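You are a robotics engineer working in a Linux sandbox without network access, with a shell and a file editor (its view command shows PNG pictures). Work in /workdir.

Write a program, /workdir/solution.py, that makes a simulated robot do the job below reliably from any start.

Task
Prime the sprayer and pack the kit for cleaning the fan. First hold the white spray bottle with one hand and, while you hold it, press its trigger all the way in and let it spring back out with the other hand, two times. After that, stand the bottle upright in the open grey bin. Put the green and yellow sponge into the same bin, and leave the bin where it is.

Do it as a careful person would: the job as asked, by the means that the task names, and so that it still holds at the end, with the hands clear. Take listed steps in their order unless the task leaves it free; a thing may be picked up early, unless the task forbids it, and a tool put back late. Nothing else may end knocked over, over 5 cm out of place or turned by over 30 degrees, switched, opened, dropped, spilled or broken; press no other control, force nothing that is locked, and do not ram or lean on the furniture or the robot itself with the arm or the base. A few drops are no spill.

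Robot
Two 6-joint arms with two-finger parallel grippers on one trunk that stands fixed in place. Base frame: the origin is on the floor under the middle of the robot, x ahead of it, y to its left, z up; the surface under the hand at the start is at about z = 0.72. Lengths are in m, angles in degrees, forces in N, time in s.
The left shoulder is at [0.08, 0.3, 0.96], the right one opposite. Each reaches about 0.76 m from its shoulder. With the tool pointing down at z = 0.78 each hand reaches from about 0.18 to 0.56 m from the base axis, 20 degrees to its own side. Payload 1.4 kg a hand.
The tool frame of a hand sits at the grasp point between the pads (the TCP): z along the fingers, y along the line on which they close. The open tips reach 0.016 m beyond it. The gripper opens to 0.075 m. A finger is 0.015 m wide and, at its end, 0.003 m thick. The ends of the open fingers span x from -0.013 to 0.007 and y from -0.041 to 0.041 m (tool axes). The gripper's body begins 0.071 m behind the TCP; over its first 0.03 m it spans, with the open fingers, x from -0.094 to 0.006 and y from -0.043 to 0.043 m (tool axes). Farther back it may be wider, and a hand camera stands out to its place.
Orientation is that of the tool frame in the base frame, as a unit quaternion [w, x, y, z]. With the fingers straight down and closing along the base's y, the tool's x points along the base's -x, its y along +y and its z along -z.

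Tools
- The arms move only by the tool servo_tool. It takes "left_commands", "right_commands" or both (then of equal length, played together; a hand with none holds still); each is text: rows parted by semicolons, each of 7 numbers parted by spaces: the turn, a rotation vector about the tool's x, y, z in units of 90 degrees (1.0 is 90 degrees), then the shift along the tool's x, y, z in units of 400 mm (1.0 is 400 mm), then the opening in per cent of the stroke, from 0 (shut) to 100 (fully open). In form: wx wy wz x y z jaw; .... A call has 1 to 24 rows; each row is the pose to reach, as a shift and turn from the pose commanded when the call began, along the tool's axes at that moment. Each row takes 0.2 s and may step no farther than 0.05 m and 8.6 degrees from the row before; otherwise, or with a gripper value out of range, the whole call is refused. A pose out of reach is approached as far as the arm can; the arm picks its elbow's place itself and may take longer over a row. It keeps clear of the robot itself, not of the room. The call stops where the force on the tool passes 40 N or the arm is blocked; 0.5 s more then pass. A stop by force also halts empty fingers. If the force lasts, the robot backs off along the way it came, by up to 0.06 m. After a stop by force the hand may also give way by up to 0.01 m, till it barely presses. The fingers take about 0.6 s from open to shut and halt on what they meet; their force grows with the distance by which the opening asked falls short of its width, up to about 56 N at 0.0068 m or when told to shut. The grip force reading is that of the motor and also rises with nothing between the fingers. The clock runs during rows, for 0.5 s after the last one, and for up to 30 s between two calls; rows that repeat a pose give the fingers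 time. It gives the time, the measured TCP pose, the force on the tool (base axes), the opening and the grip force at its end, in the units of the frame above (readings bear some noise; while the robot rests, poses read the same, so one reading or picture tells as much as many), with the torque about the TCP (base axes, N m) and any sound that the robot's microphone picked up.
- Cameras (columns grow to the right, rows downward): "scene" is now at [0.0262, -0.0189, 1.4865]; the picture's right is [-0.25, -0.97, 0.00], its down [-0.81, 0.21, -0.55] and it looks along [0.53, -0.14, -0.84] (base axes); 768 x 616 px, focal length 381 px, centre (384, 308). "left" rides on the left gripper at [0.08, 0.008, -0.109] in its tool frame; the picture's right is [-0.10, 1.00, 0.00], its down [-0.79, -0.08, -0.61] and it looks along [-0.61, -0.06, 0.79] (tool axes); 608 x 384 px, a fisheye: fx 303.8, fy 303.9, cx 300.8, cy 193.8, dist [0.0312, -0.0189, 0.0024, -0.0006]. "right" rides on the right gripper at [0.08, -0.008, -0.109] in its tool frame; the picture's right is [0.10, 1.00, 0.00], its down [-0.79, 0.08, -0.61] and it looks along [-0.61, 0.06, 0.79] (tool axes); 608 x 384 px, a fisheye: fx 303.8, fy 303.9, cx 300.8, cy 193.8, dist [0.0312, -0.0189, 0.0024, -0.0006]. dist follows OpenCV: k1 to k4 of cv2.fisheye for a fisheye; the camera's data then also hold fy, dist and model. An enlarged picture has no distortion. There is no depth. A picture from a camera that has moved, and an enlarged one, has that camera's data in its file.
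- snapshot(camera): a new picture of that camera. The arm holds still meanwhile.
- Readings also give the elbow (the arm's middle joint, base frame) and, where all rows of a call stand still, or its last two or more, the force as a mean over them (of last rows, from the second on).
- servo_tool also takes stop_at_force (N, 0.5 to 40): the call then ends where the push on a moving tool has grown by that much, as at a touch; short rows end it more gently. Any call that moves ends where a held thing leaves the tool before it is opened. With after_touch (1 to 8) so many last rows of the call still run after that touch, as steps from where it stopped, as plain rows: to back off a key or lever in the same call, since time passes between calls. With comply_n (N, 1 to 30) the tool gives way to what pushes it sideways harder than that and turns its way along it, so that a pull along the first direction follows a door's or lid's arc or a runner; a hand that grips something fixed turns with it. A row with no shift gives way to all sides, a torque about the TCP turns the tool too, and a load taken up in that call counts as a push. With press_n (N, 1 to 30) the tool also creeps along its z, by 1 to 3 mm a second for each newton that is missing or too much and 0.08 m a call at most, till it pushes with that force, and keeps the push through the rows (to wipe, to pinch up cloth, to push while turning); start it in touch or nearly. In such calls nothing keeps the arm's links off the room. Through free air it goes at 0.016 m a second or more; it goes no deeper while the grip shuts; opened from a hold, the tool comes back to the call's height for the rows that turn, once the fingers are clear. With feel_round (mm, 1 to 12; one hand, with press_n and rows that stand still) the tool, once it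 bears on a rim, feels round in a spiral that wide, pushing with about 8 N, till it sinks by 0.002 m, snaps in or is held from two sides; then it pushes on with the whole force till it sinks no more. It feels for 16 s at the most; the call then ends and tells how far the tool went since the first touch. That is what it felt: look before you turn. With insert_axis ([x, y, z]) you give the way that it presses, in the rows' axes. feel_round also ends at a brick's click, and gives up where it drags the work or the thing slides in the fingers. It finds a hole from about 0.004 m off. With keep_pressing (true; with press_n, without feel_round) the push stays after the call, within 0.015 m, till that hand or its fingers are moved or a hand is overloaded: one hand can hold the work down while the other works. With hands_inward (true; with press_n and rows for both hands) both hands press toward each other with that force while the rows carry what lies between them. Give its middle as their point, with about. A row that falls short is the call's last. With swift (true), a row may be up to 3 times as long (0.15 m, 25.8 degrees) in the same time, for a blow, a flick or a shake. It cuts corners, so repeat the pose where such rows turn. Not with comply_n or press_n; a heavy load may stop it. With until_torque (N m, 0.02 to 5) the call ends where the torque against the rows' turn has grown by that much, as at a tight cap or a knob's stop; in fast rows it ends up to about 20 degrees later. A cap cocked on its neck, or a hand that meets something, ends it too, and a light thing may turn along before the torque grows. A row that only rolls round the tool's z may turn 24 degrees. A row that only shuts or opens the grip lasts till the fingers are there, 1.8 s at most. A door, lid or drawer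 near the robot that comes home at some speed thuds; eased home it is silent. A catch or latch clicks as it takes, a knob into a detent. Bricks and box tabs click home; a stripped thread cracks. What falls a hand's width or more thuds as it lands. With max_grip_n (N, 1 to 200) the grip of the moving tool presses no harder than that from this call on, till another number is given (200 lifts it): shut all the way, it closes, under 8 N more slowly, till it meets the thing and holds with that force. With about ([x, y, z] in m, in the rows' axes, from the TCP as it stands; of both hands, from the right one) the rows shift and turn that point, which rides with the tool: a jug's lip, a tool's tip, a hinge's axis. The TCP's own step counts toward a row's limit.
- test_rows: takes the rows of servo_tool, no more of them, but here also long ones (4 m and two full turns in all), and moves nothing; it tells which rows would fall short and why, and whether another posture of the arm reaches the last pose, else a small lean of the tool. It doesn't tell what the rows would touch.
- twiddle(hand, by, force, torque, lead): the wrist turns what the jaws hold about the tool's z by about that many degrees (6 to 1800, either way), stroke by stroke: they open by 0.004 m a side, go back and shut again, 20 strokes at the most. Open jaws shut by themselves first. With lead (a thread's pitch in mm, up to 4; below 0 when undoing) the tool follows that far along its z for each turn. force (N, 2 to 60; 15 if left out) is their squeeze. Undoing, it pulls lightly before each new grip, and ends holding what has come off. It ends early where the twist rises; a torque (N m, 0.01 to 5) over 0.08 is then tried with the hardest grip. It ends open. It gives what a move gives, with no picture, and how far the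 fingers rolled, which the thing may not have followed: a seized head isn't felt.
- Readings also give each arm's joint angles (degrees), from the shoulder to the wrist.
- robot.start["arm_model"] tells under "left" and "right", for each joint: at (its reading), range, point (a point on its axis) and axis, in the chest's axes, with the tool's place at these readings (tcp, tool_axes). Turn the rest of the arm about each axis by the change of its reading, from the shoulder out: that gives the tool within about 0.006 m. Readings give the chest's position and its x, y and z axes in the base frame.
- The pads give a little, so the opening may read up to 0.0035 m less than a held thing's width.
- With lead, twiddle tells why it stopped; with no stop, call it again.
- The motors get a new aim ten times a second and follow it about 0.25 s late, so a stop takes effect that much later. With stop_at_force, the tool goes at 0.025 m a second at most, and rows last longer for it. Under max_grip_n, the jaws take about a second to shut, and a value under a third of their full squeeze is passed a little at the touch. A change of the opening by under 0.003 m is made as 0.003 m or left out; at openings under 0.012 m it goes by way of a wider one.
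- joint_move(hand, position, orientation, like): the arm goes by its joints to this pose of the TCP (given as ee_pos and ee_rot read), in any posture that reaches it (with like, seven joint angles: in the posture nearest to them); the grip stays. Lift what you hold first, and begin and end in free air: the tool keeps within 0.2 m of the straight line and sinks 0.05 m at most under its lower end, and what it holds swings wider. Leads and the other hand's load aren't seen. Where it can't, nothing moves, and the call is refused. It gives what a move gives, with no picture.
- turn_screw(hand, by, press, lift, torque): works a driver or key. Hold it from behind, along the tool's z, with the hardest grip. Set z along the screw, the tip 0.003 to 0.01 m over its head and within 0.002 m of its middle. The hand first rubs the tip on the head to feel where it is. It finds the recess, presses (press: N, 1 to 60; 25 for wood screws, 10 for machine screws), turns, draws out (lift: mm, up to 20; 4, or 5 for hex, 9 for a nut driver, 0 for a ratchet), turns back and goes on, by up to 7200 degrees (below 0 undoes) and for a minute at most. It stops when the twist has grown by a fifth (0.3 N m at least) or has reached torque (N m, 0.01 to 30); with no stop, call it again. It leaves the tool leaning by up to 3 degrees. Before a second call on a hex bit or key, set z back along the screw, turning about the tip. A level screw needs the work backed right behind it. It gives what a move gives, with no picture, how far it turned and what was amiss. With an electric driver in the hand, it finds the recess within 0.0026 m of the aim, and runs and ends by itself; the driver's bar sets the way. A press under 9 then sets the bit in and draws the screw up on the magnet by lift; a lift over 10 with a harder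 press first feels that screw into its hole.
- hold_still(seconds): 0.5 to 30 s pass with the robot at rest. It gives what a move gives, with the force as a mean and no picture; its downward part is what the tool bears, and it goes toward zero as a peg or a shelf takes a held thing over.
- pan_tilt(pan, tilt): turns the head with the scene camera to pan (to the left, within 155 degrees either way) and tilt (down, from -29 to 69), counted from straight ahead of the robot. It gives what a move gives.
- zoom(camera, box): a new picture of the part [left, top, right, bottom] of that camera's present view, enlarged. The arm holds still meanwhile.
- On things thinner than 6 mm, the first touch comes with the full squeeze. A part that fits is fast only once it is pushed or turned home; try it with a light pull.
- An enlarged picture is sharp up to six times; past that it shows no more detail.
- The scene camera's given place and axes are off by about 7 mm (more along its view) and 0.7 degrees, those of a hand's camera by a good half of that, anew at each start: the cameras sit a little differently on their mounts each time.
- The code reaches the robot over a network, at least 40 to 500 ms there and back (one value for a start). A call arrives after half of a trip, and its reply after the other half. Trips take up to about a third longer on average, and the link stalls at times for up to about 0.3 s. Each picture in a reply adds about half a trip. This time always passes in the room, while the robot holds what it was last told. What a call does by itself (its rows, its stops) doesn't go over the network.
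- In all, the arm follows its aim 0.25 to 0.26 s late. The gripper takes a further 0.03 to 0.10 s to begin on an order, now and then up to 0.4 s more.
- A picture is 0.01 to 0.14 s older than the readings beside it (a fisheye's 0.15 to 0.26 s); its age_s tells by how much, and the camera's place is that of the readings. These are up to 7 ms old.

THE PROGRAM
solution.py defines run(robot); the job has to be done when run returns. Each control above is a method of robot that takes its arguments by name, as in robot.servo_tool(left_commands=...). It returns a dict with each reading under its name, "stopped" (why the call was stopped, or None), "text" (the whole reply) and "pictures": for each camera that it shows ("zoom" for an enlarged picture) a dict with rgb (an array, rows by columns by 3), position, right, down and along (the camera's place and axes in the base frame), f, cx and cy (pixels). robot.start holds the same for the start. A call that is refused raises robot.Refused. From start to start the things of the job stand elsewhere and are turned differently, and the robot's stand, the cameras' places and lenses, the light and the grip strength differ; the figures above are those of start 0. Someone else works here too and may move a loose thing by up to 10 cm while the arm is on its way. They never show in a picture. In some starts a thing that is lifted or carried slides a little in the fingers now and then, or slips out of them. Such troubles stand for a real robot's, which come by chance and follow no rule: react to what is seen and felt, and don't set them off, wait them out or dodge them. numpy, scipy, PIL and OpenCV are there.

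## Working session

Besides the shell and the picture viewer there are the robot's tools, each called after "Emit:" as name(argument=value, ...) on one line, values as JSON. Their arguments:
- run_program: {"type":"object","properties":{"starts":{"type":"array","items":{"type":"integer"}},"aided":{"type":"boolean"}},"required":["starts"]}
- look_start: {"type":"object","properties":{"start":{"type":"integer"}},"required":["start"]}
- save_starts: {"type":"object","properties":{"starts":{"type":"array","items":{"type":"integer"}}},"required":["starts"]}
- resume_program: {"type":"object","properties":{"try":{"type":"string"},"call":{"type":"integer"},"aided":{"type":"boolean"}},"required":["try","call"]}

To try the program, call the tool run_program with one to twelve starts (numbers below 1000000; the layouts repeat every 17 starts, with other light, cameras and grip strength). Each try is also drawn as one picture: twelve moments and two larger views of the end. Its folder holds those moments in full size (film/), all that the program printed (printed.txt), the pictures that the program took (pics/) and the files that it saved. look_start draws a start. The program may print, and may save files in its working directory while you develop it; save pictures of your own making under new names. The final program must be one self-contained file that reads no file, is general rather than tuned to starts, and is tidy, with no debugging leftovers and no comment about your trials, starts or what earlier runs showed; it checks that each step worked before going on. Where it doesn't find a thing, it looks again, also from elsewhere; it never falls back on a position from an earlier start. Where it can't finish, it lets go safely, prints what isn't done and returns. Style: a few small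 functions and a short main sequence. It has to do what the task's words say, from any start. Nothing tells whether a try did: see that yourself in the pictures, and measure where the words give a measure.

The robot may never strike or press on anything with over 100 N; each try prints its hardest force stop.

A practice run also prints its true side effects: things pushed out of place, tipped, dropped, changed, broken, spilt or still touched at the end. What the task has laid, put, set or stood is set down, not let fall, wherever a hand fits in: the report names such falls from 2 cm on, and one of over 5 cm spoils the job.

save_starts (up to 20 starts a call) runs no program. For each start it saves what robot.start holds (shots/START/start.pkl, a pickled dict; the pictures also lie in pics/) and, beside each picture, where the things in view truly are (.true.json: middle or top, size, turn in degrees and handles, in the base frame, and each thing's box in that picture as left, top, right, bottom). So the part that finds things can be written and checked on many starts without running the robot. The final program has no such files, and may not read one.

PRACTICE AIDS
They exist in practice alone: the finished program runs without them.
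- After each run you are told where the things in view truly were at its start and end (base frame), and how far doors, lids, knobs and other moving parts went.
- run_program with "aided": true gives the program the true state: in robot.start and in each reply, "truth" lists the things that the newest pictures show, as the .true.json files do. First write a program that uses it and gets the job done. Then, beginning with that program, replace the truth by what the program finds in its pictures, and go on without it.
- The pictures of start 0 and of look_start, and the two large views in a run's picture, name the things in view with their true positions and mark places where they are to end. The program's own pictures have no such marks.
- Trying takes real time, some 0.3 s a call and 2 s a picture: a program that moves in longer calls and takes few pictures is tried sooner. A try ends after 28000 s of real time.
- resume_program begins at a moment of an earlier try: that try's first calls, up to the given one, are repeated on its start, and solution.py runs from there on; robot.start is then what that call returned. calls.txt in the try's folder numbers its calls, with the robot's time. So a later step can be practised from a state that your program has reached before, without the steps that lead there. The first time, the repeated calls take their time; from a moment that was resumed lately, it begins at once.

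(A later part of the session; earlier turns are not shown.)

```bash
cd /workdir && sed -n 1,460p solution.py
```

```text
"""Prime the spray bottle with two hands, stand it in the grey bin and add the sponge."""
from collections import namedtuple
from contextlib import suppress
from itertools import product

import cv2
import numpy as np
from scipy.spatial.transform import Rotation

SIDE = {'left': 1, 'right': -1}
TABLE = 0.72


class Trouble(Exception):
    """A step did not work."""


# ------------------------------------------------------------------ geometry

def frame(position, R=np.eye(3)):
    T = np.eye(4)
    T[:3, :3], T[:3, 3] = R, position
    return T


def rot(axis, degrees):
    c, s = np.cos(np.radians(degrees)), np.sin(np.radians(degrees))
    i, j = {'x': (1, 2), 'y': (2, 0), 'z': (0, 1)}[axis]
    R = np.eye(3)
    R[i, i], R[j, j], R[j, i], R[i, j] = c, c, s, -s
    return R


def turn(vector):
    return Rotation.from_rotvec(vector, degrees=True).as_matrix()


def tool_rot(heading, pitch):
    """The tool points along heading and pitch degrees down; it closes sideways, its camera below."""
    return rot('z', heading) @ rot('y', 90 + pitch)


def point(T, p):
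    return np.asarray(p) @ T[:3, :3].T + T[:3, 3]


def shifted(T, shift):
    return frame(T[:3, 3] + shift, T[:3, :3])


def raised(T, height):
    return shifted(T, [0, 0, height])


def backed(T, distance):
    return T @ frame([0, 0, -distance])


def spun(T, degrees):
    return T @ frame([0, 0, 0], rot('z', degrees))


def wrap(degrees):
    return (degrees + 180) % 360 - 180


def yaw(T):
    return np.degrees(np.arctan2(T[1, 0], T[0, 0]))


def upright(T, about):
    return frame(point(T, about), rot('z', yaw(T))) @ frame(-about)


def ramp(value, zero, one):
    return np.clip((value - zero) / (one - zero), 0, 1)


def gap(A, B):
    """Shift and turn from pose A to pose B, in A's axes."""
    D = np.linalg.inv(A) @ B
    return D[:3, 3], Rotation.from_matrix(D[:3, :3]).as_rotvec(degrees=True)


def steps(A, B, length, angle):
    shift, twist = gap(A, B)
    return max(np.linalg.norm(shift) / length, np.linalg.norm(twist) / angle)


def between(A, B, part):
    shift, twist = gap(A, B)
    return A @ frame(shift * part, turn(twist * part))


def line(A, B, length=0.03, angle=6.0):
    n = int(steps(A, B, length, angle)) + 1
    return [between(A, B, k / n) for k in range(1, n + 1)]


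def smooth(corners, pace):
    """Poses along a chain of corners, starting and ending slowly."""
    marks = np.cumsum([0] + [steps(A, B, pace, 250 * pace) + 1e-6 for A, B in zip(corners, corners[1:])])
    time = np.linspace(0, 1, int(marks[-1]) + 4)[1:]
    parts = np.interp(marks[-1] * (time - 0.1 * np.sin(2 * np.pi * time)), marks, range(len(marks)))
    legs = np.minimum(parts.astype(int), len(corners) - 2)
    return [between(corners[k], corners[k + 1], part - k) for k, part in zip(legs, parts)]


# ------------------------------------------------------------------ the arms

UPPER, FORE, FORE_UP, WRIST, HAND, OFFSET = 0.264, 0.245, 0.06, 0.074, 0.1663, 0.044
LOWEST = np.array([-120, -88, 22, -88, -88, -118])
HIGHEST = np.array([120, 118, 170, 88, 88, 118])
STIFFNESS = np.array([80, 70, 80, 10.5, 10.5, 10.5])  # N m per radian
STRAIN_LIMIT = 0.085


def first_joint(hand):
    return np.array([0.06, 0.3 * SIDE[hand], 0.96])


def joints(hand, q):
    """A point on each joint's axis, the axes, and the tool's pose."""
    A = rot('z', q[0])
    shoulder = first_joint(hand) + A @ [0.02, 0, 0]
    elbow = shoulder + A @ rot('y', q[1]) @ [0, 0, UPPER]
    wrist = elbow + A @ rot('y', q[1] + q[2] - 90) @ [FORE, 0, FORE_UP]
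    B = A @ rot('y', q[1] + q[2] + q[3] - 90)
    knuckle = wrist + B @ [WRIST, 0, 0]
    R = B @ rot('z', q[4]) @ rot('y', 90) @ rot('z', q[5])
    points = np.array([first_joint(hand), shoulder, elbow, wrist, knuckle, knuckle])
    axes = np.array([A[:, 2], A[:, 1], A[:, 1], A[:, 1], B[:, 2], R[:, 2]])
    return points, axes, frame(knuckle + R @ [OFFSET, 0, HAND], R)


def fk(hand, q):
    return joints(hand, q)[2]


def ik(hand, T):
    """Joint angles for a tool pose; beyond the reach the arm comes out stretched."""
    x, y, z = point(T, [-OFFSET, 0, -HAND]) - first_joint(hand)
    swing = np.degrees(np.arctan2(y, x))
    M = rot('z', -swing) @ T[:3, :3]
    bend = np.degrees(np.arcsin(np.clip(M[1, 2], -1, 1)))
    pitch = np.arctan2(-M[2, 2], M[0, 2])
    N = (rot('y', np.degrees(pitch)) @ rot('z', bend) @ rot('y', 90)).T @ M
    out, up = np.hypot(x, y) - 0.02 - WRIST * np.cos(pitch), z + WRIST * np.sin(pitch)
    fore = np.hypot(FORE, FORE_UP)
    fold = np.arccos(np.clip((out ** 2 + up ** 2 - UPPER ** 2 - fore ** 2) / (2 * UPPER * fore), -1, 1))
    lean = np.degrees(np.arctan2(out, up) - np.arctan2(fore * np.sin(fold), UPPER + fore * np.cos(fold)))
    elbow = np.degrees(fold + np.arctan2(FORE_UP, FORE))
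    roll = np.degrees(np.arctan2(N[1, 0], N[0, 0]))
    return np.array([swing, lean, elbow, wrap(np.degrees(pitch) + 90 - lean - elbow), bend, roll])


def slack(q):
    """Degrees left to each joint's nearer limit."""
    return np.minimum(q - LOWEST, HIGHEST - q)


def sag(hand, q, load):
    """By how much the soft joints must be commanded ahead to bear a weight at the tool."""
    points, axes, T = joints(hand, q)
    return np.degrees(load * np.cross(axes, T[:3, 3] - points)[:, 2] / STIFFNESS)


def strain(hand, T, load=0.0):
    """Cost of a pose: its sag in metres, more near a joint's limit, infinite beyond it."""
    q = ik(hand, T)
    led = q + sag(hand, q, load)
    least = min(slack(q).min(), slack(led).min())
    if least < 3:
        return np.inf
    return np.linalg.norm((fk(hand, led) - T)[:3, 3]) + 0.02 * ramp(least, 20, 3)


def in_reach(hand, T, load, most):
    """The pose, drawn toward the robot by up to so many centimetres if the arm would have to overstretch."""
    poses = [shifted(T, [-0.01 * k, 0, 0]) for k in range(most + 1)]
    return next((pose for pose in poses if strain(hand, pose, load) < STRAIN_LIMIT), poses[-1])


def off_base(T):
    """The pose, moved ahead where the hand's camera would meet the robot's base or shoulder."""
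    x, _, z = point(T, [0.085, 0, -0.12])
    return shifted(T, [max(0, 0.189 - 0.4 * max(0, z - 0.885) - x), 0, 0])


def home(hand):
    return frame([0.24, 0.48 * SIDE[hand], 1.10], tool_rot(45 * SIDE[hand], 30))


def way_home(hand, T):
    """Up, with the hand levelled as far as the joints demand; then the arm folds and swings to its own side."""
    path = [T]
    out, across, up = rot('z', ik(hand, T)[0]).T
    while T[2, 3] < 1.095:
        needed = np.clip(slack(ik(hand, T)).min(), -5, 8) - 0.01
        options = [frame(T[:3, 3] + 0.02 * up - inward * out, turn(-level * across) @ T[:3, :3])
                   for inward in (0, 0.01, -0.01, 0.025) for level in (0, 2, 4, 6, 9, 12, -4)]
        T = next((option for option in options if slack(ik(hand, option)).min() > needed), None)
        if T is None:
            break
        path += line(path[-1], T)
    first, last = ik(hand, path[-1]), ik(hand, home(hand))
    for part in np.linspace(0, 1, 200):
        pose = fk(hand, first + (last - first) * np.r_[part ** 2, [1 - (1 - part) ** 2] * 5])
        if steps(path[-1], pose, 0.032, 6.5) > 1:
            path.append(pose)
    return path + [home(hand)]


# ------------------------------------------------------------------ shapes and colours
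# A shape is a list of convex solids (corners in m, share of the thing's colour) or a plane that parts two shapes.

Split = namedtuple('Split', 'axis at low high')
Thing = namedtuple('Thing', 'name shape colour white centre radius yaws size weight')
FULL_PULL = 20


def box(xs, ys, zs):
    return np.array(list(product(xs, ys, zs))) / 1000


def slab(profile, half_width):
    return np.array([(x, y, z) for x, z in profile for y in (-half_width, half_width)]) / 1000


def drum(radius, low, high):
    around = np.linspace(0, 2 * np.pi, 24, endpoint=False)
    return np.array([(radius * np.cos(a), radius * np.sin(a), z) for a in around for z in (low, high)]) / 1000


def back_to_front(shape, eye):
    if not isinstance(shape, Split):
        return shape
    far, near = (shape.low, shape.high) if eye[shape.axis] > shape.at / 1000 else (shape.high, shape.low)
    return back_to_front(far, eye) + back_to_front(near, eye)


def sprayer_shape(pull=0):
    """The bottle's top, with x toward the nozzle and the trigger pulled by so many degrees."""
    blade = [(34, 243.5), (41, 243.5), (48.5, 217.5), (45, 217.5)], [(45, 217.5), (48.5, 217.5), (45, 196), (42.5, 196)]
    pivot = np.array([0.038, 0, 0.248])
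    trigger = [(point(frame(pivot, rot('y', pull)), slab(part, 6.7) - pivot), 1) for part in blade]
    column = Split(2, 204, [(drum(15.5, 190, 204), 0)], [(drum(16.5, 204, 223), 1), (drum(10.5, 223, 236), 1)])
    head = [(slab([(-20, 235.5), (12, 235.5), (45, 246), (45, 270), (-20, 270)], 13.3), 0)]
    tail = [(slab([(-42, 226.5), (-35, 225), (-20, 235.5), (-20, 270), (-29, 263)], 13.3), 0)]
    nozzle = [(box((45, 59.5), (-8.2, 8.2), (251, 264)), 1)]
    return Split(0, -20, tail, Split(2, 240, Split(0, 18, column, trigger), Split(0, 45, head, nozzle)))


def sponge_shape():
    return [(np.vstack([box((-46, 46), (-28, 28), (0, 32)), box((-43, 43), (-31, 31), (0, 32))]), 1)]


def bin_shape():
    walls, opening = box((-115, 115), (-73, 73), (0, 126)), box((-117, 117), (-74, 74), (126,))
    front, label = box((-116,), (-73, 73), (15, 126)), box((-117,), (-48, 48), (30, 56))
    return [(walls, 0.5), (opening, 1), (front, 1), (label, 0)]


def finger_shape():
    sections = [((-4, 7), 3, 16), ((-35, 7), 12, -20), ((-63, 7), 26, -52)]
    return [(np.vstack([box(xs, (side * 37.5, side * (37.5 + thick)), (z,)) for xs, thick, z in sections[k:k + 2]]), 1)
            for side in (1, -1) for k in (0, 1)]


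def whole_bottle_shape():
    body = np.vstack([box((-52, 52), (-31, 31), (0, 150)), box((-20, 20), (-17, 17), (200,))])
    return [(body, 1), (box((-42, 60), (-16, 16), (195, 272)), 1)]


def limb_shape(chain):
    ball = np.vstack([drum(43, -15, 15), drum(25, -38, 38)])
    return [(np.vstack([ball + near, ball + far]), 1) for near, far in zip(chain, chain[1:])]


def teal(r, g, b):
    return ramp(1 - 2 * (r + 0.03) / (g + b + 0.06), 0.12, 0.28) * ramp((b + 0.01) / (g + 0.01), 0.78, 0.87)


def green_or_yellow(r, g, b):
    green = ramp((g - r) / (g + 0.05), 0.07, 0.17) * ramp((g - b) / (g + 0.05), 0.03, 0.07)
    yellow = ramp((g - b) / (g + 0.05), 0.2, 0.34) * ramp(g / (r + 0.01), 0.65, 0.75)
    return np.maximum(green, yellow) * ramp(g, 0.04, 0.09)


def grey(r, g, b):
    bluish = ramp((b - r) / (b + r + 0.05), 0.015, 0.045) * ramp(g, 0.95, 0.85)
    return np.maximum(bluish, ramp(g, 0.5, 0.4) * ramp(b / (r + 0.01), 0.75, 0.85))


def black(r, g, b):
    return ramp(g, 0.7, 0.5) * ramp(r / (g + 0.02), 1.7, 1.3)


BOTTLE = Thing('bottle', sprayer_shape(), teal, 85, np.array([0.015, 0, 0.23]), 0.075, range(0, 360, 15),
               np.array([0.11, 0.058, 0.27]), 8.0)
SPONGE = Thing('sponge', sponge_shape(), green_or_yellow, 60, np.array([0, 0, 0.015]), 0.08, range(0, 180, 15),
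               np.array([0.09, 0.06, 0.032]), 0.0)
ON_EDGE = SPONGE._replace(shape=[(box((-45, 45), (-16, 16), (0, 62)), 1)], centre=np.array([0, 0, 0.03]))
BIN = Thing('bin', bin_shape(), grey, 55, np.array([0, 0, 0.08]), 0.2, range(-80, 91, 10),
            np.array([0.235, 0.15, 0.128]), None)
PLATE = Thing('base plate', None, None, None, None, None, None, np.array([0.36, 0.82, 0.86]), None)
FINGERS = Thing('fingers', finger_shape(), black, 50, np.array([0.035, 0, 0.016]), 0.06, None, None, None)


# ------------------------------------------------------------------ vision

def project(picture, points):
    x, y, z = (np.dot(points - np.array(picture['position']), picture[axis]) for axis in ('right', 'down', 'along'))
    scale = 1 / np.maximum(z, 1e-3)
    if picture.get('model') == 'fisheye':
        off = np.hypot(x, y) + 1e-12
        angle = np.arctan2(off, z)
        scale = angle * np.polyval([*picture['dist'][::-1], 1], angle ** 2) / off
    return np.stack([picture['cx'] + picture['f'] * scale * x,
                     picture['cy'] + picture.get('fy', picture['f']) * scale * y], -1)


class View:
    """A square, undistorted cut of a picture, centred on a point."""

    def __init__(self, picture, centre, radius, n):
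        self.eye, self.n = np.array(picture['position']), n
        distance = np.linalg.norm(centre - self.eye)
        self.f = distance * n / 2 / radius
        along = (centre - self.eye) / distance
        right = np.cross(picture['down'], along)
        right /= np.linalg.norm(right)
        self.R = np.c_[right, np.cross(along, right), along]
        grid = np.stack(np.meshgrid(range(n), range(n)), -1)
        source = (project(picture, self.eye + self.rays(grid)) - 0.5).astype(np.float32)
        shrink = np.linalg.norm(source[n // 2, n // 2 + 1] - source[n // 2, n // 2])
        rgb = cv2.GaussianBlur(picture['rgb'].astype(np.float32), (0, 0), np.clip(0.4 * shrink, 0.6, 4))
        self.rgb = cv2.remap(rgb, source, None, cv2.INTER_LINEAR)
        self.valid = ((source >= 0) & (source <= np.array(rgb.shape[1::-1]) - 1)).all(-1).astype(np.float32)

    def rays(self, pixels):
        xy = (np.asarray(pixels) - (self.n - 1) / 2) / self.f
        return np.concatenate([xy, np.ones_like(xy[..., :1])], -1) @ self.R.T

    def at_height(self, pixel, z):
        ray = self.rays(pixel)
        return self.eye + ray * (z - self.eye[2]) / min(ray[2], -0.05)

    def mask(self, thing):
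        """Where the thing's colour shows, judged against the brightest part of the cut."""
        pixels = self.rgb[self.valid > 0]
        if len(pixels) == 0:
            return self.valid
        level = pixels.min(1)
        white = np.median(pixels[level >= np.percentile(level, thing.white)], 0) + 1
        return (thing.colour(*np.moveaxis(self.rgb / white, -1, 0)) * self.valid).astype(np.float32)

    def draw(self, shape, T, outline=False):
        fine = np.zeros((3 * self.n, 3 * self.n), np.uint8)
        for corners, share in back_to_front(shape, point(np.linalg.inv(T), self.eye)):
            p = (point(T, corners) - self.eye) @ self.R
            pixels = 3 * (self.f * p[:, :2] / np.maximum(p[:, 2:], 0.01) + self.n / 2) - 0.5
            hull = cv2.convexHull(np.round(16 * pixels).astype(np.int32))
            cv2.fillConvexPoly(fine, hull, 255 if outline else int(255 * share), shift=4)
        return cv2.resize(fine, (self.n, self.n), interpolation=cv2.INTER_AREA).astype(np.float32) / 255


def blur(image, width):
    return cv2.GaussianBlur(image, (0, 0), width)


def descend(misfit, spread, step):
    """Gauss-Newton on a difference picture, coarse to fine; spread is how far each number may be off."""
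    x, free = np.zeros(len(spread)), np.flatnonzero(spread)
    for width in (5, 2.5, 1):
        def residual(v):
            return np.r_[blur(misfit(v), width).ravel(), v[free] / spread[free]]
        now = residual(x)
        for _ in range(5):
            slopes = np.stack([(residual(x + d) - residual(x - d)) / (2 * d.sum()) for d in np.diag(step)[free]], 1)
            move = np.zeros_like(x)
            move[free] = -np.linalg.solve(slopes.T @ slopes, slopes.T @ now)
            then, trial = min(((residual(x + k * move), x + k * move) for k in (0.4, 1, 2)), key=lambda t: t[0] @ t[0])
            gain = 1 - (then @ then) / (now @ now + 1e-9)
            if gain > 0:
                now, x = then, trial
            if gain < 0.01:
                break
    return x


def match(picture, thing, poses, level):
    """The best of some poses with one centre, slid over the picture (on its level, or across the view)."""
    centre = point(poses[0], thing.centre)
    view = View(picture, centre, 1.7 * thing.radius, 102)
    seen, found = blur(view.mask(thing), 1), []
    for T in poses:
        drawn = blur(view.draw(thing.shape, T), 1)[21:-21, 21:-21]
        miss, _, corner, _ = cv2.minMaxLoc(cv2.matchTemplate(seen, drawn, cv2.TM_SQDIFF))
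        pixel = np.add(corner, 29.5)
        across = view.eye + view.rays(pixel) * np.linalg.norm(centre - view.eye)
        place = view.at_height(pixel, centre[2]) if level else across
        found.append((miss / ((drawn ** 2).sum() + 1), shifted(T, place - centre)))
    return min(found, key=lambda f: f[0])


ON_TABLE = np.array([0.03, 0.03, 0, 0, 0, 15])
FROM_HAND = np.array([0.03, 0.03, 0.03, 1.5, 1.5, 3])
ON_HAND = np.array([0.004, 0.004, 0.004, 0, 0, 0])


def fit(picture, thing, T, spread, screens=()):
    """The pose near T at which the shape covers its colour best, and the overlap from 0 to 1.

    What lies behind the screens (shapes with their poses) is left out.
    """
    view = View(picture, point(T, thing.centre), thing.radius, 120)
    seen = view.mask(thing)
    for shape, pose in screens:
        view.valid *= 1 - view.draw(shape, pose, outline=True)
    seen *= view.valid

    def nudged(x):
        return T @ frame(thing.centre + x[:3], turn(x[3:])) @ frame(-thing.centre)

    step = np.r_[[thing.radius / 80] * 3, 1.5, 1.5, 1.5]
    best = nudged(descend(lambda x: view.draw(thing.shape, nudged(x)) * view.valid - seen, spread, step))
    drawn = view.draw(thing.shape, best)
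    near = cv2.dilate(view.draw(thing.shape, best, outline=True), np.ones((9, 9))) * view.valid
    overlap = (np.minimum(drawn, seen) * near).sum() / ((np.maximum(drawn, seen) * near).sum() + 10)
    return best, overlap


def search(picture, thing):
    """Likely poses of the thing on the table before the robot, best first."""
    z = TABLE + thing.centre[2]
    wide = View(picture, np.array([0.48, 0.03, z]), 0.6, 400)
    _, _, stats, middles = cv2.connectedComponentsWithStats((wide.mask(thing) > 0.5).astype(np.uint8))
    found = []
    for k in 1 + np.argsort(-stats[1:, cv2.CC_STAT_AREA])[:25]:
        p = wide.at_height(middles[k], z)
        if p[0] > 0.12 and np.hypot(*p[:2]) < 0.9 and stats[k, cv2.CC_STAT_AREA] > (30 * thing.radius) ** 2:
            poses = [frame(p, rot('z', a)) @ frame(-thing.centre) for a in thing.yaws]
            found.append(match(picture, thing, poses, level=True))
    return [T for miss, T in sorted(found, key=lambda f: f[0])[:3] if miss < 0.7]


# ------------------------------------------------------------------ moving and looking

class Rig:
    """The robot, with what each hand is asked for (goal) and what its motors are told (aim)."""

    def __init__(self, robot):
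        self.robot, self.state = robot, robot.start
        self.goal = {hand: self.pose(hand) for hand in SIDE}
        self.aim = dict(self.goal)
        self.trim = {hand: np.zeros(6) for hand in SIDE}
        self.load = {hand: 0.0 for hand in SIDE}
        self.jaw = {hand: 100 for hand in SIDE}
        self.mount = {hand: (0.8, np.zeros(3)) for hand in SIDE}
```

```bash
cd /workdir && sed -n 460,860p solution.py
```

```text
        self.mount = {hand: (0.8, np.zeros(3)) for hand in SIDE}
        self.offset = {hand: np.zeros(3) for hand in SIDE}
        self.held, self.places, self.models, self.tried, self.relays = {}, {}, {}, [], []
        self.bench, self.presses = None, 0

    def pose(self, hand):
        w, x, y, z = self.state[hand + '_ee_rot']
        return frame(self.state[hand + '_ee_pos'], Rotation.from_quat([x, y, z, w]).as_matrix())

    def width(self, hand):
        return self.state[hand + '_width']

    def command(self, hand, T, load):
        q = ik(hand, T)
        q += sag(hand, q, load) + self.trim[hand]
        q[3:] = np.clip(q[3:], LOWEST[3:] + 1.5, HIGHEST[3:] - 1.5)
        return fk(hand, q)

    def start_afresh(self, hand):
        """After a stop both arms stay where they are; an arm out of reach stays as far as it got."""
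        self.goal[hand], self.trim[hand] = self.pose(hand), np.zeros(6)
        if self.state['stopped']:
            self.aim, self.load[hand] = {side: self.pose(side) for side in SIDE}, 0.0
        else:
            self.aim[hand] = self.command(hand, self.goal[hand], self.load[hand])

    def move(self, hand, path, loads=None, **options):
        """Follow a path of poses while bearing the loads."""
        path = [off_base(T) for T in path]
        loads = [self.load[hand]] * len(path) if loads is None else loads
        least = min(-8, slack(ik(hand, self.goal[hand])).min() - 1)
        if any(slack(ik(hand, T)).min() < least for T in path):
            raise Trouble(f'the {hand} arm cannot go that way')
        rows = [self.aim[hand]]
        for T, load in zip(path, loads):
            rows += line(rows[-1], self.command(hand, T, load), 0.046, 8)
        self.goal[hand], self.load[hand] = path[-1], loads[-1]
        for k in range(1, len(rows), 24):
            gaps = [gap(self.aim[hand], T) for T in rows[k:k + 24]]
            text = '; '.join(' '.join(f'{v:.5f}' for v in (*(w / 90), *(d / 0.4), self.jaw[hand])) for d, w in gaps)
            try:
                self.state = self.robot.servo_tool(**{hand + '_commands': text}, **options)
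            except self.robot.Refused as why:
                raise Trouble(why)
            self.aim[hand] = rows[k:k + 24][-1]
            why = self.state['stopped'] or next((key for key in self.state if 'out of reach' in key), None)
            if why:
                self.start_afresh(hand)
                raise Trouble(why)

    def glide(self, hand, *corners, pace=0.018):
        self.move(hand, smooth([self.goal[hand], *corners], pace))

    def settle(self, hand, within=0.003):
        """Work off what friction and sag have left between the goal and the reading."""
        for _ in range(3):
            if steps(self.goal[hand], self.pose(hand), within, 2) < 1:
                break
            lag = ik(hand, self.goal[hand]) - ik(hand, self.pose(hand))
            self.trim[hand] = np.clip(self.trim[hand] + 0.9 * lag, -2, 2)
            self.move(hand, [self.goal[hand]] * 2)

    def grip(self, hand, jaw, force=200):
        self.jaw[hand] = jaw
        self.move(hand, [self.goal[hand]] * (4 if force == 200 else 7), max_grip_n=force)

    def come(self, hand, T):
        """From home to a pose, arriving from above."""
        self.move(hand, way_home(hand, T)[::-1])

    def leave(self, hand, back=0.0):
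        """Draw back along the fingers and go home."""
        for way in (back, 0.02, 0):
            start = backed(self.goal[hand], way)
            self.trim[hand] = np.zeros(6)
            with suppress(Trouble):
                self.move(hand, line(self.goal[hand], start, 0.018) + way_home(hand, start)[1:])
                if steps(self.aim[hand], self.pose(hand), 0.01, 2) > 1:
                    self.aim[hand] = self.pose(hand)
                return
        raise Trouble(f'the {hand} hand is caught')

    def look_ahead(self, pan, tilt):
        if np.abs(np.subtract(self.state['head pan, tilt'], (pan, tilt))).max() > 2:
            self.state = self.robot.pan_tilt(pan=pan, tilt=tilt)

    def picture(self, camera):
        reply = self.robot.snapshot(camera=camera)
        return reply['pictures'][camera]

    def hand_picture(self, hand):
        """The camera's place is corrected by where the open fingertips have shown most clearly."""
        T, picture = self.pose(hand), self.picture(hand)
        if self.jaw[hand] == 100:
            seen, overlap = fit(picture, FINGERS, T, ON_HAND)
            if overlap > self.mount[hand][0]:
                self.mount[hand] = overlap, gap(T, seen)[0]
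        return dict(picture, position=picture['position'] - T[:3, :3] @ self.mount[hand][1])

    def close_up(self, picture, thing, T):
        centre = point(T, thing.centre)
        u, v = project(picture, centre)
        half = max(52, 1.3 * thing.radius * picture['f'] / np.dot(centre - picture['position'], picture['along']))
        rows, columns = picture['rgb'].shape[:2]
        u, v = np.clip(u, half, columns - half), np.clip(v, half, rows - half)
        cut = np.clip([u - half, v - half, u + half, v + half], 0, [columns, rows, columns, rows])
        return self.robot.zoom(camera='scene', box=[int(edge) for edge in cut])['pictures']['zoom']


HEAD_VIEWS = [(5, 56), (-22, 52), (30, 52), (5, 42)]


def screens_of_bin(rig):
    """What may hide a part of the bin from the head's camera: the right arm, the bottle and the sponge."""
    points, _, tool = joints('right', ik('right', rig.pose('right')))
    outlines = {'bottle': whole_bottle_shape(), 'sponge': SPONGE.shape}
    things = [(outlines[name], T) for name, T in rig.places.items() if name in outlines]
    return [(limb_shape([*points[1:5], tool[:3, 3]]), np.eye(4)), *things]


def locate(rig, picture, thing):
    """Note the thing's place, and the way it lies, if it shows in the picture of the head's camera."""
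    screens = screens_of_bin(rig) if thing is BIN else []
    models = (SPONGE, ON_EDGE) if thing is SPONGE else (thing,)
    for guess in search(picture, thing):
        close = rig.close_up(picture, thing, guess)
        fits = [(*fit(close, model, guess, ON_TABLE, screens), model) for model in models]
        T, overlap, model = max(fits, key=lambda found: found[1])
        half_hidden = rig.bench is not None and distance(BIN, rig.bench, point(T, thing.centre)) == 0
        if overlap > (0.5 if half_hidden or thing is BOTTLE else 0.65):
            rig.places[thing.name], rig.models[thing.name] = T, model
            return


def survey(rig, *needed):
    """Find the things afresh, turning the head till the bin and the needed ones have shown."""
    rig.places = {}
    for view in HEAD_VIEWS:
        rig.look_ahead(*view)
        picture = rig.picture('scene')
        for thing in (BOTTLE, SPONGE, BIN):
            if thing.name not in rig.places:
                locate(rig, picture, thing)
        missing = [thing.name for thing in (BIN, *needed) if thing.name not in rig.places]
        if not missing:
            rig.bench = rig.places['bin'] if rig.bench is None else rig.bench
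            return
    raise Trouble(f'the {missing[0]} is not to be seen standing on the table')


def check_bin(rig):
    T = rig.places['bin']
    seen, overlap = fit(rig.close_up(rig.picture('scene'), BIN, T), BIN, T, ON_TABLE, screens_of_bin(rig))
    if overlap < 0.5 or steps(T, seen, 0.025, 10) > 1:
        raise Trouble('the bin is not where it was')


def sight(rig, hand, thing, T):
    """The thing's pose near T, as the hand's camera sees it."""
    picture, model = rig.hand_picture(hand), rig.models[thing.name]
    seen, overlap = fit(picture, model, match(picture, model, [T], level=False)[1], FROM_HAND)
    if overlap < 0.5:
        raise Trouble(f'the {thing.name} is not where it was')
    return seen if rig.held else standing(rig, hand, model, seen)


def standing(rig, hand, thing, seen):
    """The seen pose set upright. Notes its offset from the head's view; a large one has to show twice to be trusted."""
    T, usual = upright(seen, thing.centre), rig.offset[hand]
    rig.offset[hand] = offset = (T - rig.places[thing.name])[:3, 3]
    if min(np.linalg.norm(offset[:2]), np.linalg.norm((offset - usual)[:2])) > 0.028:
        rig.tried.pop()
        raise Trouble(f'the {thing.name} may have been moved')
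    return T


def for_hand(rig, hand, T):
    """A place that the head's camera saw, as the hand reckons it; sideways, only a part of the offset carries over."""
    return shifted(T, rig.offset[hand] * [0.85, 0.65, 1])


def trigger_seen_off(rig, T, pull):
    """Whether the left camera clearly shows the trigger at another angle than this one."""
    picture, overlaps = rig.hand_picture('left'), {}
    for angle in (0, FULL_PULL / 2, FULL_PULL):
        model = BOTTLE._replace(shape=sprayer_shape(angle))
        S, overlaps[angle] = fit(picture, model, match(picture, model, [T], level=False)[1], FROM_HAND)
    return max(overlaps.values()) > max(0.5, overlaps[pull] + 0.03)


# ------------------------------------------------------------------ planning

HAND_BALLS = np.array([  # x, y, z and radius in the tool's frame
    *((x, side * y, z, r) for side in (1, -1) for x, y, z, r in
      [(0, 39, 8, 8), (-15, 44, -25, 18), (-20, 42, -50, 22), (-60, 42, -50, 22)]),
    (-44, 0, -85, 55), (-44, 0, -130, 45), (40, 0, -115, 12), (85, 0, -120, 20)]) / 1000
STANDOFF, HOLD_HEIGHT, CARRY_HEIGHT = 0.10, 0.025, 0.04
BOTTLE_BERTH, BIN_FRONT = np.array([0.043, -0.005, 0]), -0.111


def distance(thing, T, points):
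    """From points to the box round a thing."""
    beyond = np.abs(point(np.linalg.inv(T), points) - [0, 0, thing.size[2] / 2]) - thing.size / 2
    return np.linalg.norm(np.maximum(beyond, 0), axis=-1)


def others(rig, thing):
    seen = [(t, rig.places[t.name]) for t in (BIN, BOTTLE, SPONGE) if t is not thing and t.name in rig.places]
    return seen + [(PLATE, np.eye(4))]


def hand_room(hand, T, obstacles):
    """The least distance of the hand and forearm from the obstacles."""
    elbow, wrist, knuckle = joints(hand, ik(hand, T))[0][2:5]
    centres = np.vstack([point(T, HAND_BALLS[:, :3]), knuckle, np.linspace(wrist, elbow, 4)])
    radii = np.r_[HAND_BALLS[:, 3], [0.045] * 5]
    return min((distance(thing, place, centres) - radii).min() for thing, place in obstacles)


def foot_room(thing, T, obstacles):
    """The least distance of the thing's foot from the obstacles."""
    rim = np.array(list(product((-0.5, -0.25, 0, 0.25, 0.5), (-0.5, 0, 0.5), (0.02,)))) * thing.size
    return min(distance(other, place, point(T, rim)).min() for other, place in obstacles)


def way_room(rig, thing, T, spot):
    return min(foot_room(thing, between(T, spot, part), others(rig, thing)) for part in np.linspace(0.2, 1, 7))


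def grips(thing, final):
    """Tool poses in the thing's frame, across the bottle's head or the sponge's width, from either end."""
    if thing is BOTTLE:
        height, pitches = 0.253, (30, 35, 40, 45)
    else:
        height, pitches = 0.023, (53, 58) if final else (55, 65, 75, 85, 95)
    return [frame([0, 0, height], tool_rot(end, pitch)) for end in (0, 180) for pitch in pitches]


def effort(rig, hand, thing, T):
    """Cost of taking up or setting down the thing with the tool at T; more where that was tried in vain."""
    cost = max(strain(hand, raised(T, CARRY_HEIGHT), thing.weight), strain(hand, T), strain(hand, backed(T, STANDOFF)))
    if cost == np.inf:
        return cost
    cost += 0.01 * ramp(min(ik(hand, pose)[2] for pose in (T, backed(T, STANDOFF))), 55, 30)
    cost += 0.012 * sum(ramp(steps(T, pose, 0.05, 15), 1, 0) for side, pose in rig.tried if side == hand)
    room = min(hand_room(hand, backed(T, back), others(rig, thing)) for back in np.linspace(0, STANDOFF, 4))
    return cost + 0.03 * ramp(room, 0.04, 0.012) if room > 0.012 else np.inf


def viewpoint(rig, hand, thing, T, grip):
    """The grip itself, or one swung aside where the bottle's white tail would hide its collar from the camera."""
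    if thing is not BOTTLE or grip[0, 2] < 0.3:
        return grip
    views = [(effort(rig, hand, thing, T @ view) - abs(aside) / 800 + abs(ik(hand, T @ view)[4]) / 5000, view)
             for aside in (50, -50, 38, -38, 26, -26) for view in [frame(grip[:3, 3], tool_rot(aside, 30))]]
    return min(views, key=lambda option: option[0])[1]


def pinch_grip(T):
    """Where the left hand, coming from its own side, has the trigger and the collar between its fingers."""
    side = np.sign(point(np.linalg.inv(T), first_joint('left'))[1])
    return frame([0.0155, 0.007 * side, 0.196], tool_rot(-90 * side, 0))


def in_bin(rig, thing):
    """The thing's place in the bin's frame, or None if it is outside."""
    p = gap(rig.places['bin'], rig.places[thing.name])[0]
    return p if (np.abs(p[:2]) < BIN.size[:2] / 2).all() else None


def sponge_berth(rig):
    """Midway between the bin's front wall and the bottle."""
    bottle = in_bin(rig, BOTTLE)[0] - BOTTLE.size[0] / 2
    return rig.places['bin'] @ frame([np.clip((BIN_FRONT + bottle) / 2, -0.062, -0.05), -0.001, 0])


def lengthwise(place, grip):
    """The held thing's pose at a place, with the fingers pointing along the place's x."""
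    return spun(place, 0 if grip[0, 2] > 0 else 180)


def way_in(place, grip):
    """Tool poses for the held bottle: high beside the bin, over its middle, and just above its far end."""
    stations = [((-0.04, 0.135, 0.16), 8), ((-0.04, -0.008, 0.16), 5), (BOTTLE_BERTH + [0, 0, HOLD_HEIGHT], 1)]
    return [in_reach('right', lengthwise(place @ frame(p), grip) @ grip, BOTTLE.weight, most) for p, most in stations]


def way_over(rig, hand, thing, start, end, spot):
    """Corners for carrying the thing low over the table, a little higher where something lies in the way."""
    height = CARRY_HEIGHT + 0.03 * (way_room(rig, thing, rig.places[thing.name], spot) < 0.015)
    high = [in_reach(hand, raised(between(start, end, part), height), thing.weight, 4) for part in (0, 0.5, 1)]
    return [raised(start, HOLD_HEIGHT), *high, raised(end, HOLD_HEIGHT)]


def passable(rig, hand, thing, start, grip, spot):
    corners = way_over(rig, hand, thing, start, spot @ grip, spot)
    return all(strain(hand, T, thing.weight) < 0.11 for T in smooth(corners, 0.04))


def final_grip(rig, thing, T):
    """The right hand's best grip for the rest of the job, with the cost of taking it."""
    options = []
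    for grip in grips(thing, final=True):
        cost = later = effort(rig, 'right', thing, T @ grip)
        if thing is SPONGE:
            later += 0.1 * abs(grip[2, 2])
        elif cost < np.inf:
            later = max(strain('right', pose, thing.weight) for pose in way_in(rig.places['bin'], grip))
        options.append((max(cost, later) + 0.1 * cost, cost if later < np.inf else later, grip))
    return min(options, key=lambda option: option[0])[1:]


def free_spots(rig, thing):
    """Poses on the table beside the bin where the thing has room, each with a cost for tightness and distance."""
    T = rig.places[thing.name]
    for x, y in product(np.arange(-0.11, 0.08, 0.03), np.arange(0.15, 0.46, 0.025)):
        p = point(rig.bench, [x, y, 0])
        for heading in range(-15, 91, 15):
            spot = frame(p, rot('z', heading))
            room = foot_room(thing, spot, others(rig, thing))
            if room > 0.02 and np.linalg.norm((p - first_joint('right'))[:2]) < 0.66:
                tight = 0.03 * ramp(room, 0.05, 0.02) + 0.01 * ramp(way_room(rig, thing, T, spot), 0.02, 0)
                yield tight + 0.01 * (x < -0.1) + 0.02 * np.linalg.norm(p - T[:3, 3]), spot


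def ranked(options):
    return [option[1:] for option in sorted(options, key=lambda option: option[0]) if option[0] < np.inf]


def priming_spot(rig, grip):
    """Where the right hand holds the bottle with ease and the left hand can get at its trigger."""
    options = []
    for cost, spot in free_spots(rig, BOTTLE):
        spot = lengthwise(spot, grip)
        pinch = raised(spot, HOLD_HEIGHT) @ pinch_grip(spot)
        ready = backed(pinch, STANDOFF)
        cost += effort(rig, 'right', BOTTLE, spot @ grip) + strain('left', pinch) + strain('left', ready)
        swing, *_, bend, _ = ik('left', ready)
        options.append((cost + 0.03 * (bend / 90) ** 2 + 0.03 * ramp(swing, -68, -85), spot))
    for spot, in ranked(options):
        if passable(rig, 'right', BOTTLE, rig.places['bottle'] @ grip, grip, spot):
            return spot
    raise Trouble('there is no room to prime the bottle')


def plan_relay(rig, thing, bound):
    """Hand, grip, twist and spot for bringing the thing to where the final grip costs less than the bound, or None.

    With a twist the jaws close askew on the thing and so turn it into line with the hand.
    """
    T, plans = rig.places[thing.name], []
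    spots = [(cost, final_grip(rig, thing, spot)[0], spot) for cost, spot in free_spots(rig, thing)]
    spots = [(cost + final, spun(spot, flip)) for cost, final, spot in spots for flip in (0, 180) if final < bound]
    twists, toll = ((0, 12, -12, 24, -24, 34, -34), 0.001) if thing is BOTTLE else ((0, 10, -10, 18, -18), 0.005)
    for hand, grip in product(SIDE, grips(thing, final=False)):
        first, twist = min((effort(rig, hand, thing, spun(T, a) @ grip) + toll * abs(a), a) for a in twists)
        for later, spot in spots if first < np.inf else []:
            second = effort(rig, hand, thing, spot @ grip)
            plans.append((first ** 3 + second ** 3 + later ** 3, hand, grip, twist, spot))
    for hand, grip, twist, spot in ranked(plans):
        if passable(rig, hand, thing, spun(T, twist) @ grip, grip, spot):
            return hand, grip, twist, spot


# ------------------------------------------------------------------ handling

def close_in(rig, hand, thing, T, grip):
    """Bring the open hand to a grip on the thing, looking twice on the way; gives the thing's pose as last seen."""
    view = viewpoint(rig, hand, thing, T, grip)
    rig.come(hand, backed(T @ view, STANDOFF))
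    T = sight(rig, hand, thing, T)
    rig.glide(hand, backed(T @ view, 0.06))
    T = sight(rig, hand, thing, T)
    rig.glide(hand, backed(T @ grip, 0.04))
    rig.settle(hand)
    rig.glide(hand, T @ grip)
    if thing is BOTTLE:
        rig.settle(hand)
    return T


def holds(rig, hand, thing):
    low, high = (0.018, 0.030) if thing is BOTTLE else (0.025, 0.066)
    return low < rig.width(hand) < high


def check_hold(rig, hand, thing):
    if not holds(rig, hand, thing):
        raise Trouble(f'the {hand} hand has no good hold of the {thing.name}')


def take(rig, hand, thing, grip, twist=0):
    T, askew = rig.places[thing.name], spun(np.eye(4), twist) @ grip
    rig.tried.append((hand, T @ askew))
    close_in(rig, hand, thing, T, askew)
    rig.grip(hand, 0, 200 if thing is BOTTLE else 5)
    check_hold(rig, hand, thing)
    rig.held[hand] = thing, rig.goal[hand]


def carry(rig, hand, *corners):
```

```bash
cd /workdir && sed -n 860,1060p solution.py
```

```text
def carry(rig, hand, *corners):
    """Take up the held thing's weight, if the hand does not bear it yet, and carry it through the corners."""
    thing, rig.trim[hand] = rig.held[hand][0], np.zeros(6)
    loads = list(np.arange(rig.load[hand] + 1.5, thing.weight, 1.5))
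    path = [raised(rig.goal[hand], load / 1000) for load in loads]
    path += smooth([path[-1] if path else rig.goal[hand], *corners], 0.018)
    rig.move(hand, path, loads + [thing.weight] * (len(path) - len(loads)))
    check_hold(rig, hand, thing)


def carry_to(rig, hand, spot, grip):
    """Carry the held thing low over the table till it hangs just above a spot."""
    thing, start = rig.held[hand]
    end = for_hand(rig, hand, spot) @ grip
    carry(rig, hand, *way_over(rig, hand, thing, start, end, spot))
    rig.tried.append((hand, spot @ grip))
    rig.held[hand], rig.places[thing.name] = (thing, end), spot


def lower(rig, hand, T):
    """Lower the held thing till the tool is at T and the ground takes its weight."""
    path = smooth([rig.goal[hand], T], 0.008)
    loads = [rig.load[hand]] * len(path) + list(np.linspace(rig.load[hand], 0, 7))
    rig.move(hand, path + [raised(T, -0.004)] * 7, loads)
    rig.goal[hand] = raised(T, (rig.pose(hand) - T)[2, 3])


def sponge_clings(rig, hand):
    """Draw the fingers off the sponge, and shut them above it to feel whether it has come along.

    The joints' friction shifts the hand sideways as it starts to rise, so it opens only after that.
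    """
    rig.glide(hand, raised(rig.goal[hand], 0.009))
    rig.grip(hand, 100)
    rig.glide(hand, shifted(rig.goal[hand], [-0.015, 0, 0.055]), pace=0.005)
    rig.grip(hand, 0, 5)
    return holds(rig, hand, SPONGE)


def set_down(rig, hand, T):
    thing = rig.held[hand][0]
    for _ in range(3):
        lower(rig, hand, T if thing is BOTTLE else raised(T, -0.003))
        if thing is BOTTLE or not sponge_clings(rig, hand):
            break
    del rig.held[hand]
    rig.grip(hand, 100)


def put_back(rig, hand):
    """Return a thing that is still held to the last free spot, clear of the bin's walls."""
    thing, rest = rig.held[hand]
    rig.load[hand] = min(rig.load[hand], thing.weight)
    here = rig.goal[hand]
    if np.linalg.norm((here - rest)[:2, 3]) > 0.03:
        height = 0.16 if distance(BIN, rig.places['bin'], [*here[:2, 3], TABLE]) < 0.06 else CARRY_HEIGHT
        carry(rig, hand, raised(here, (rest - here)[2, 3] + height), raised(rest, height), raised(rest, HOLD_HEIGHT))
    set_down(rig, hand, rest)


def let_go(rig):
    """Set down what is still held, and bring the open hands home."""
    for hand in SIDE:
        if hand in rig.held and holds(rig, hand, rig.held[hand][0]):
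            with suppress(Trouble):
                put_back(rig, hand)
        rig.held.pop(hand, None)
        if steps(rig.goal[hand], home(hand), 0.01, 3) > 1 or rig.jaw[hand] < 100:
            rig.move(hand, [rig.goal[hand]] * 4, np.linspace(rig.load[hand], 0, 4))
            rig.grip(hand, 100)
            rig.leave(hand, 0.06)


# ------------------------------------------------------------------ the job

PRESSES, ROUNDS = 2, 20


def relay(rig, thing, hand, grip, twist, spot):
    """Move the thing to where the right hand can take it."""
    take(rig, hand, thing, grip, twist)
    carry_to(rig, hand, spot, grip)
    set_down(rig, hand, rig.held[hand][1])
    rig.relays.append(thing.name)
    rig.leave(hand, STANDOFF if thing is BOTTLE else 0.05)


def press_trigger(rig, T):
    """Pinch the trigger against the collar till it stops, then let it spring out."""
    width = 1
    for _ in range(4):
        try:
            rig.grip('left', 0, 28)
        except Trouble:
            continue
        if abs(rig.width('left') - width) < 0.001:
            break
        width = rig.width('left')
    pressed = 0.034 < width < 0.06 and not trigger_seen_off(rig, T, FULL_PULL)
    rig.grip('left', 100)
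    check_hold(rig, 'right', BOTTLE)
    if not pressed:
        raise Trouble('the trigger did not go all the way in')
    rig.presses += 1
    if trigger_seen_off(rig, T, 0):
        raise Trouble('the trigger did not spring back')


def prime(rig, grip):
    carry_to(rig, 'right', priming_spot(rig, grip), grip)
    T = rig.pose('right') @ np.linalg.inv(grip)
    T = close_in(rig, 'left', BOTTLE, T, pinch_grip(T))
    while rig.presses < PRESSES:
        press_trigger(rig, T)
    rig.leave('left', STANDOFF)
    check_bin(rig)


def stow_bottle(rig, grip):
    beside, over, above = way_in(for_hand(rig, 'right', rig.places['bin']), grip)
    rest = rig.held['right'][1]
    if in_bin(rig, BOTTLE) is None:
        low = [raised(T, (rest - T)[2, 3] + 0.065) for T in (rest, between(rest, beside, 0.7))]
        carry(rig, 'right', *(in_reach('right', T, BOTTLE.weight, 4) for T in low), beside, over, above)
    else:
        carry(rig, 'right', raised(rest, HOLD_HEIGHT), above)
    set_down(rig, 'right', raised(above, -HOLD_HEIGHT))
    rig.leave('right', STANDOFF)


def stow_sponge(rig, grip):
    end = lengthwise(for_hand(rig, 'right', sponge_berth(rig)), grip) @ grip
    over = shifted(end, [-0.045, 0, 0.16])
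    here = rig.goal['right']
    high = in_reach('right', raised(here, (over - here)[2, 3]), 0, 6)
    carry(rig, 'right', high, in_reach('right', over, 0, 4), raised(end, 0.07))
    rig.settle('right')
    set_down(rig, 'right', raised(end, 0.006))
    rig.leave('right', STANDOFF)


def advance(rig, thing):
    """Bring the thing into the right hand's easy reach, or from there into the bin."""
    cost, grip = final_grip(rig, thing, rig.places[thing.name])
    bearable = (0.07 if thing is BOTTLE else 0.018) + 0.015 * rig.relays.count(thing.name)
    awkward = cost > bearable and in_bin(rig, thing) is None
    plan = awkward and plan_relay(rig, thing, 0.75 * cost)
    if plan:
        return relay(rig, thing, *plan)
    if cost == np.inf:
        raise Trouble(f'no hand can take the {thing.name} where it is')
    take(rig, 'right', thing, grip)
    if rig.presses < PRESSES:
        prime(rig, grip)
    (stow_bottle if thing is BOTTLE else stow_sponge)(rig, grip)


def next_thing(rig):
    """What is still to be packed, by a fresh look; the bottle has to leave room for the sponge."""
    survey(rig, BOTTLE)
    place = in_bin(rig, BOTTLE)
    if place is None or rig.presses < PRESSES:
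        return BOTTLE
    if 'sponge' not in rig.places:
        survey(rig, BOTTLE, SPONGE)
    if in_bin(rig, SPONGE) is None:
        return SPONGE if place[0] > 0.025 else BOTTLE


def report(rig, why):
    undone = ['the sprayer is not primed'] * (rig.presses < PRESSES)
    undone += [f'the {thing.name} is not seen in the bin' for thing in (BOTTLE, SPONGE)
               if not {'bin', thing.name} <= set(rig.places) or in_bin(rig, thing) is None]
    print(f'Not done: {", ".join(undone)} (last trouble: {why}).')


def run(robot):
    rig, why = Rig(robot), None
    with suppress(Trouble):
        for hand in SIDE:
            rig.leave(hand)
            rig.hand_picture(hand)
    for _ in range(ROUNDS):
        try:
            let_go(rig)
            thing = next_thing(rig)
            if thing is None:
                return print('Done: the sprayer is primed and stands in the bin with the sponge.')
            advance(rig, thing)
            rig.tried.clear()
        except Trouble as trouble:
            why = trouble
    with suppress(Trouble):
        let_go(rig)
    report(rig, why)
```

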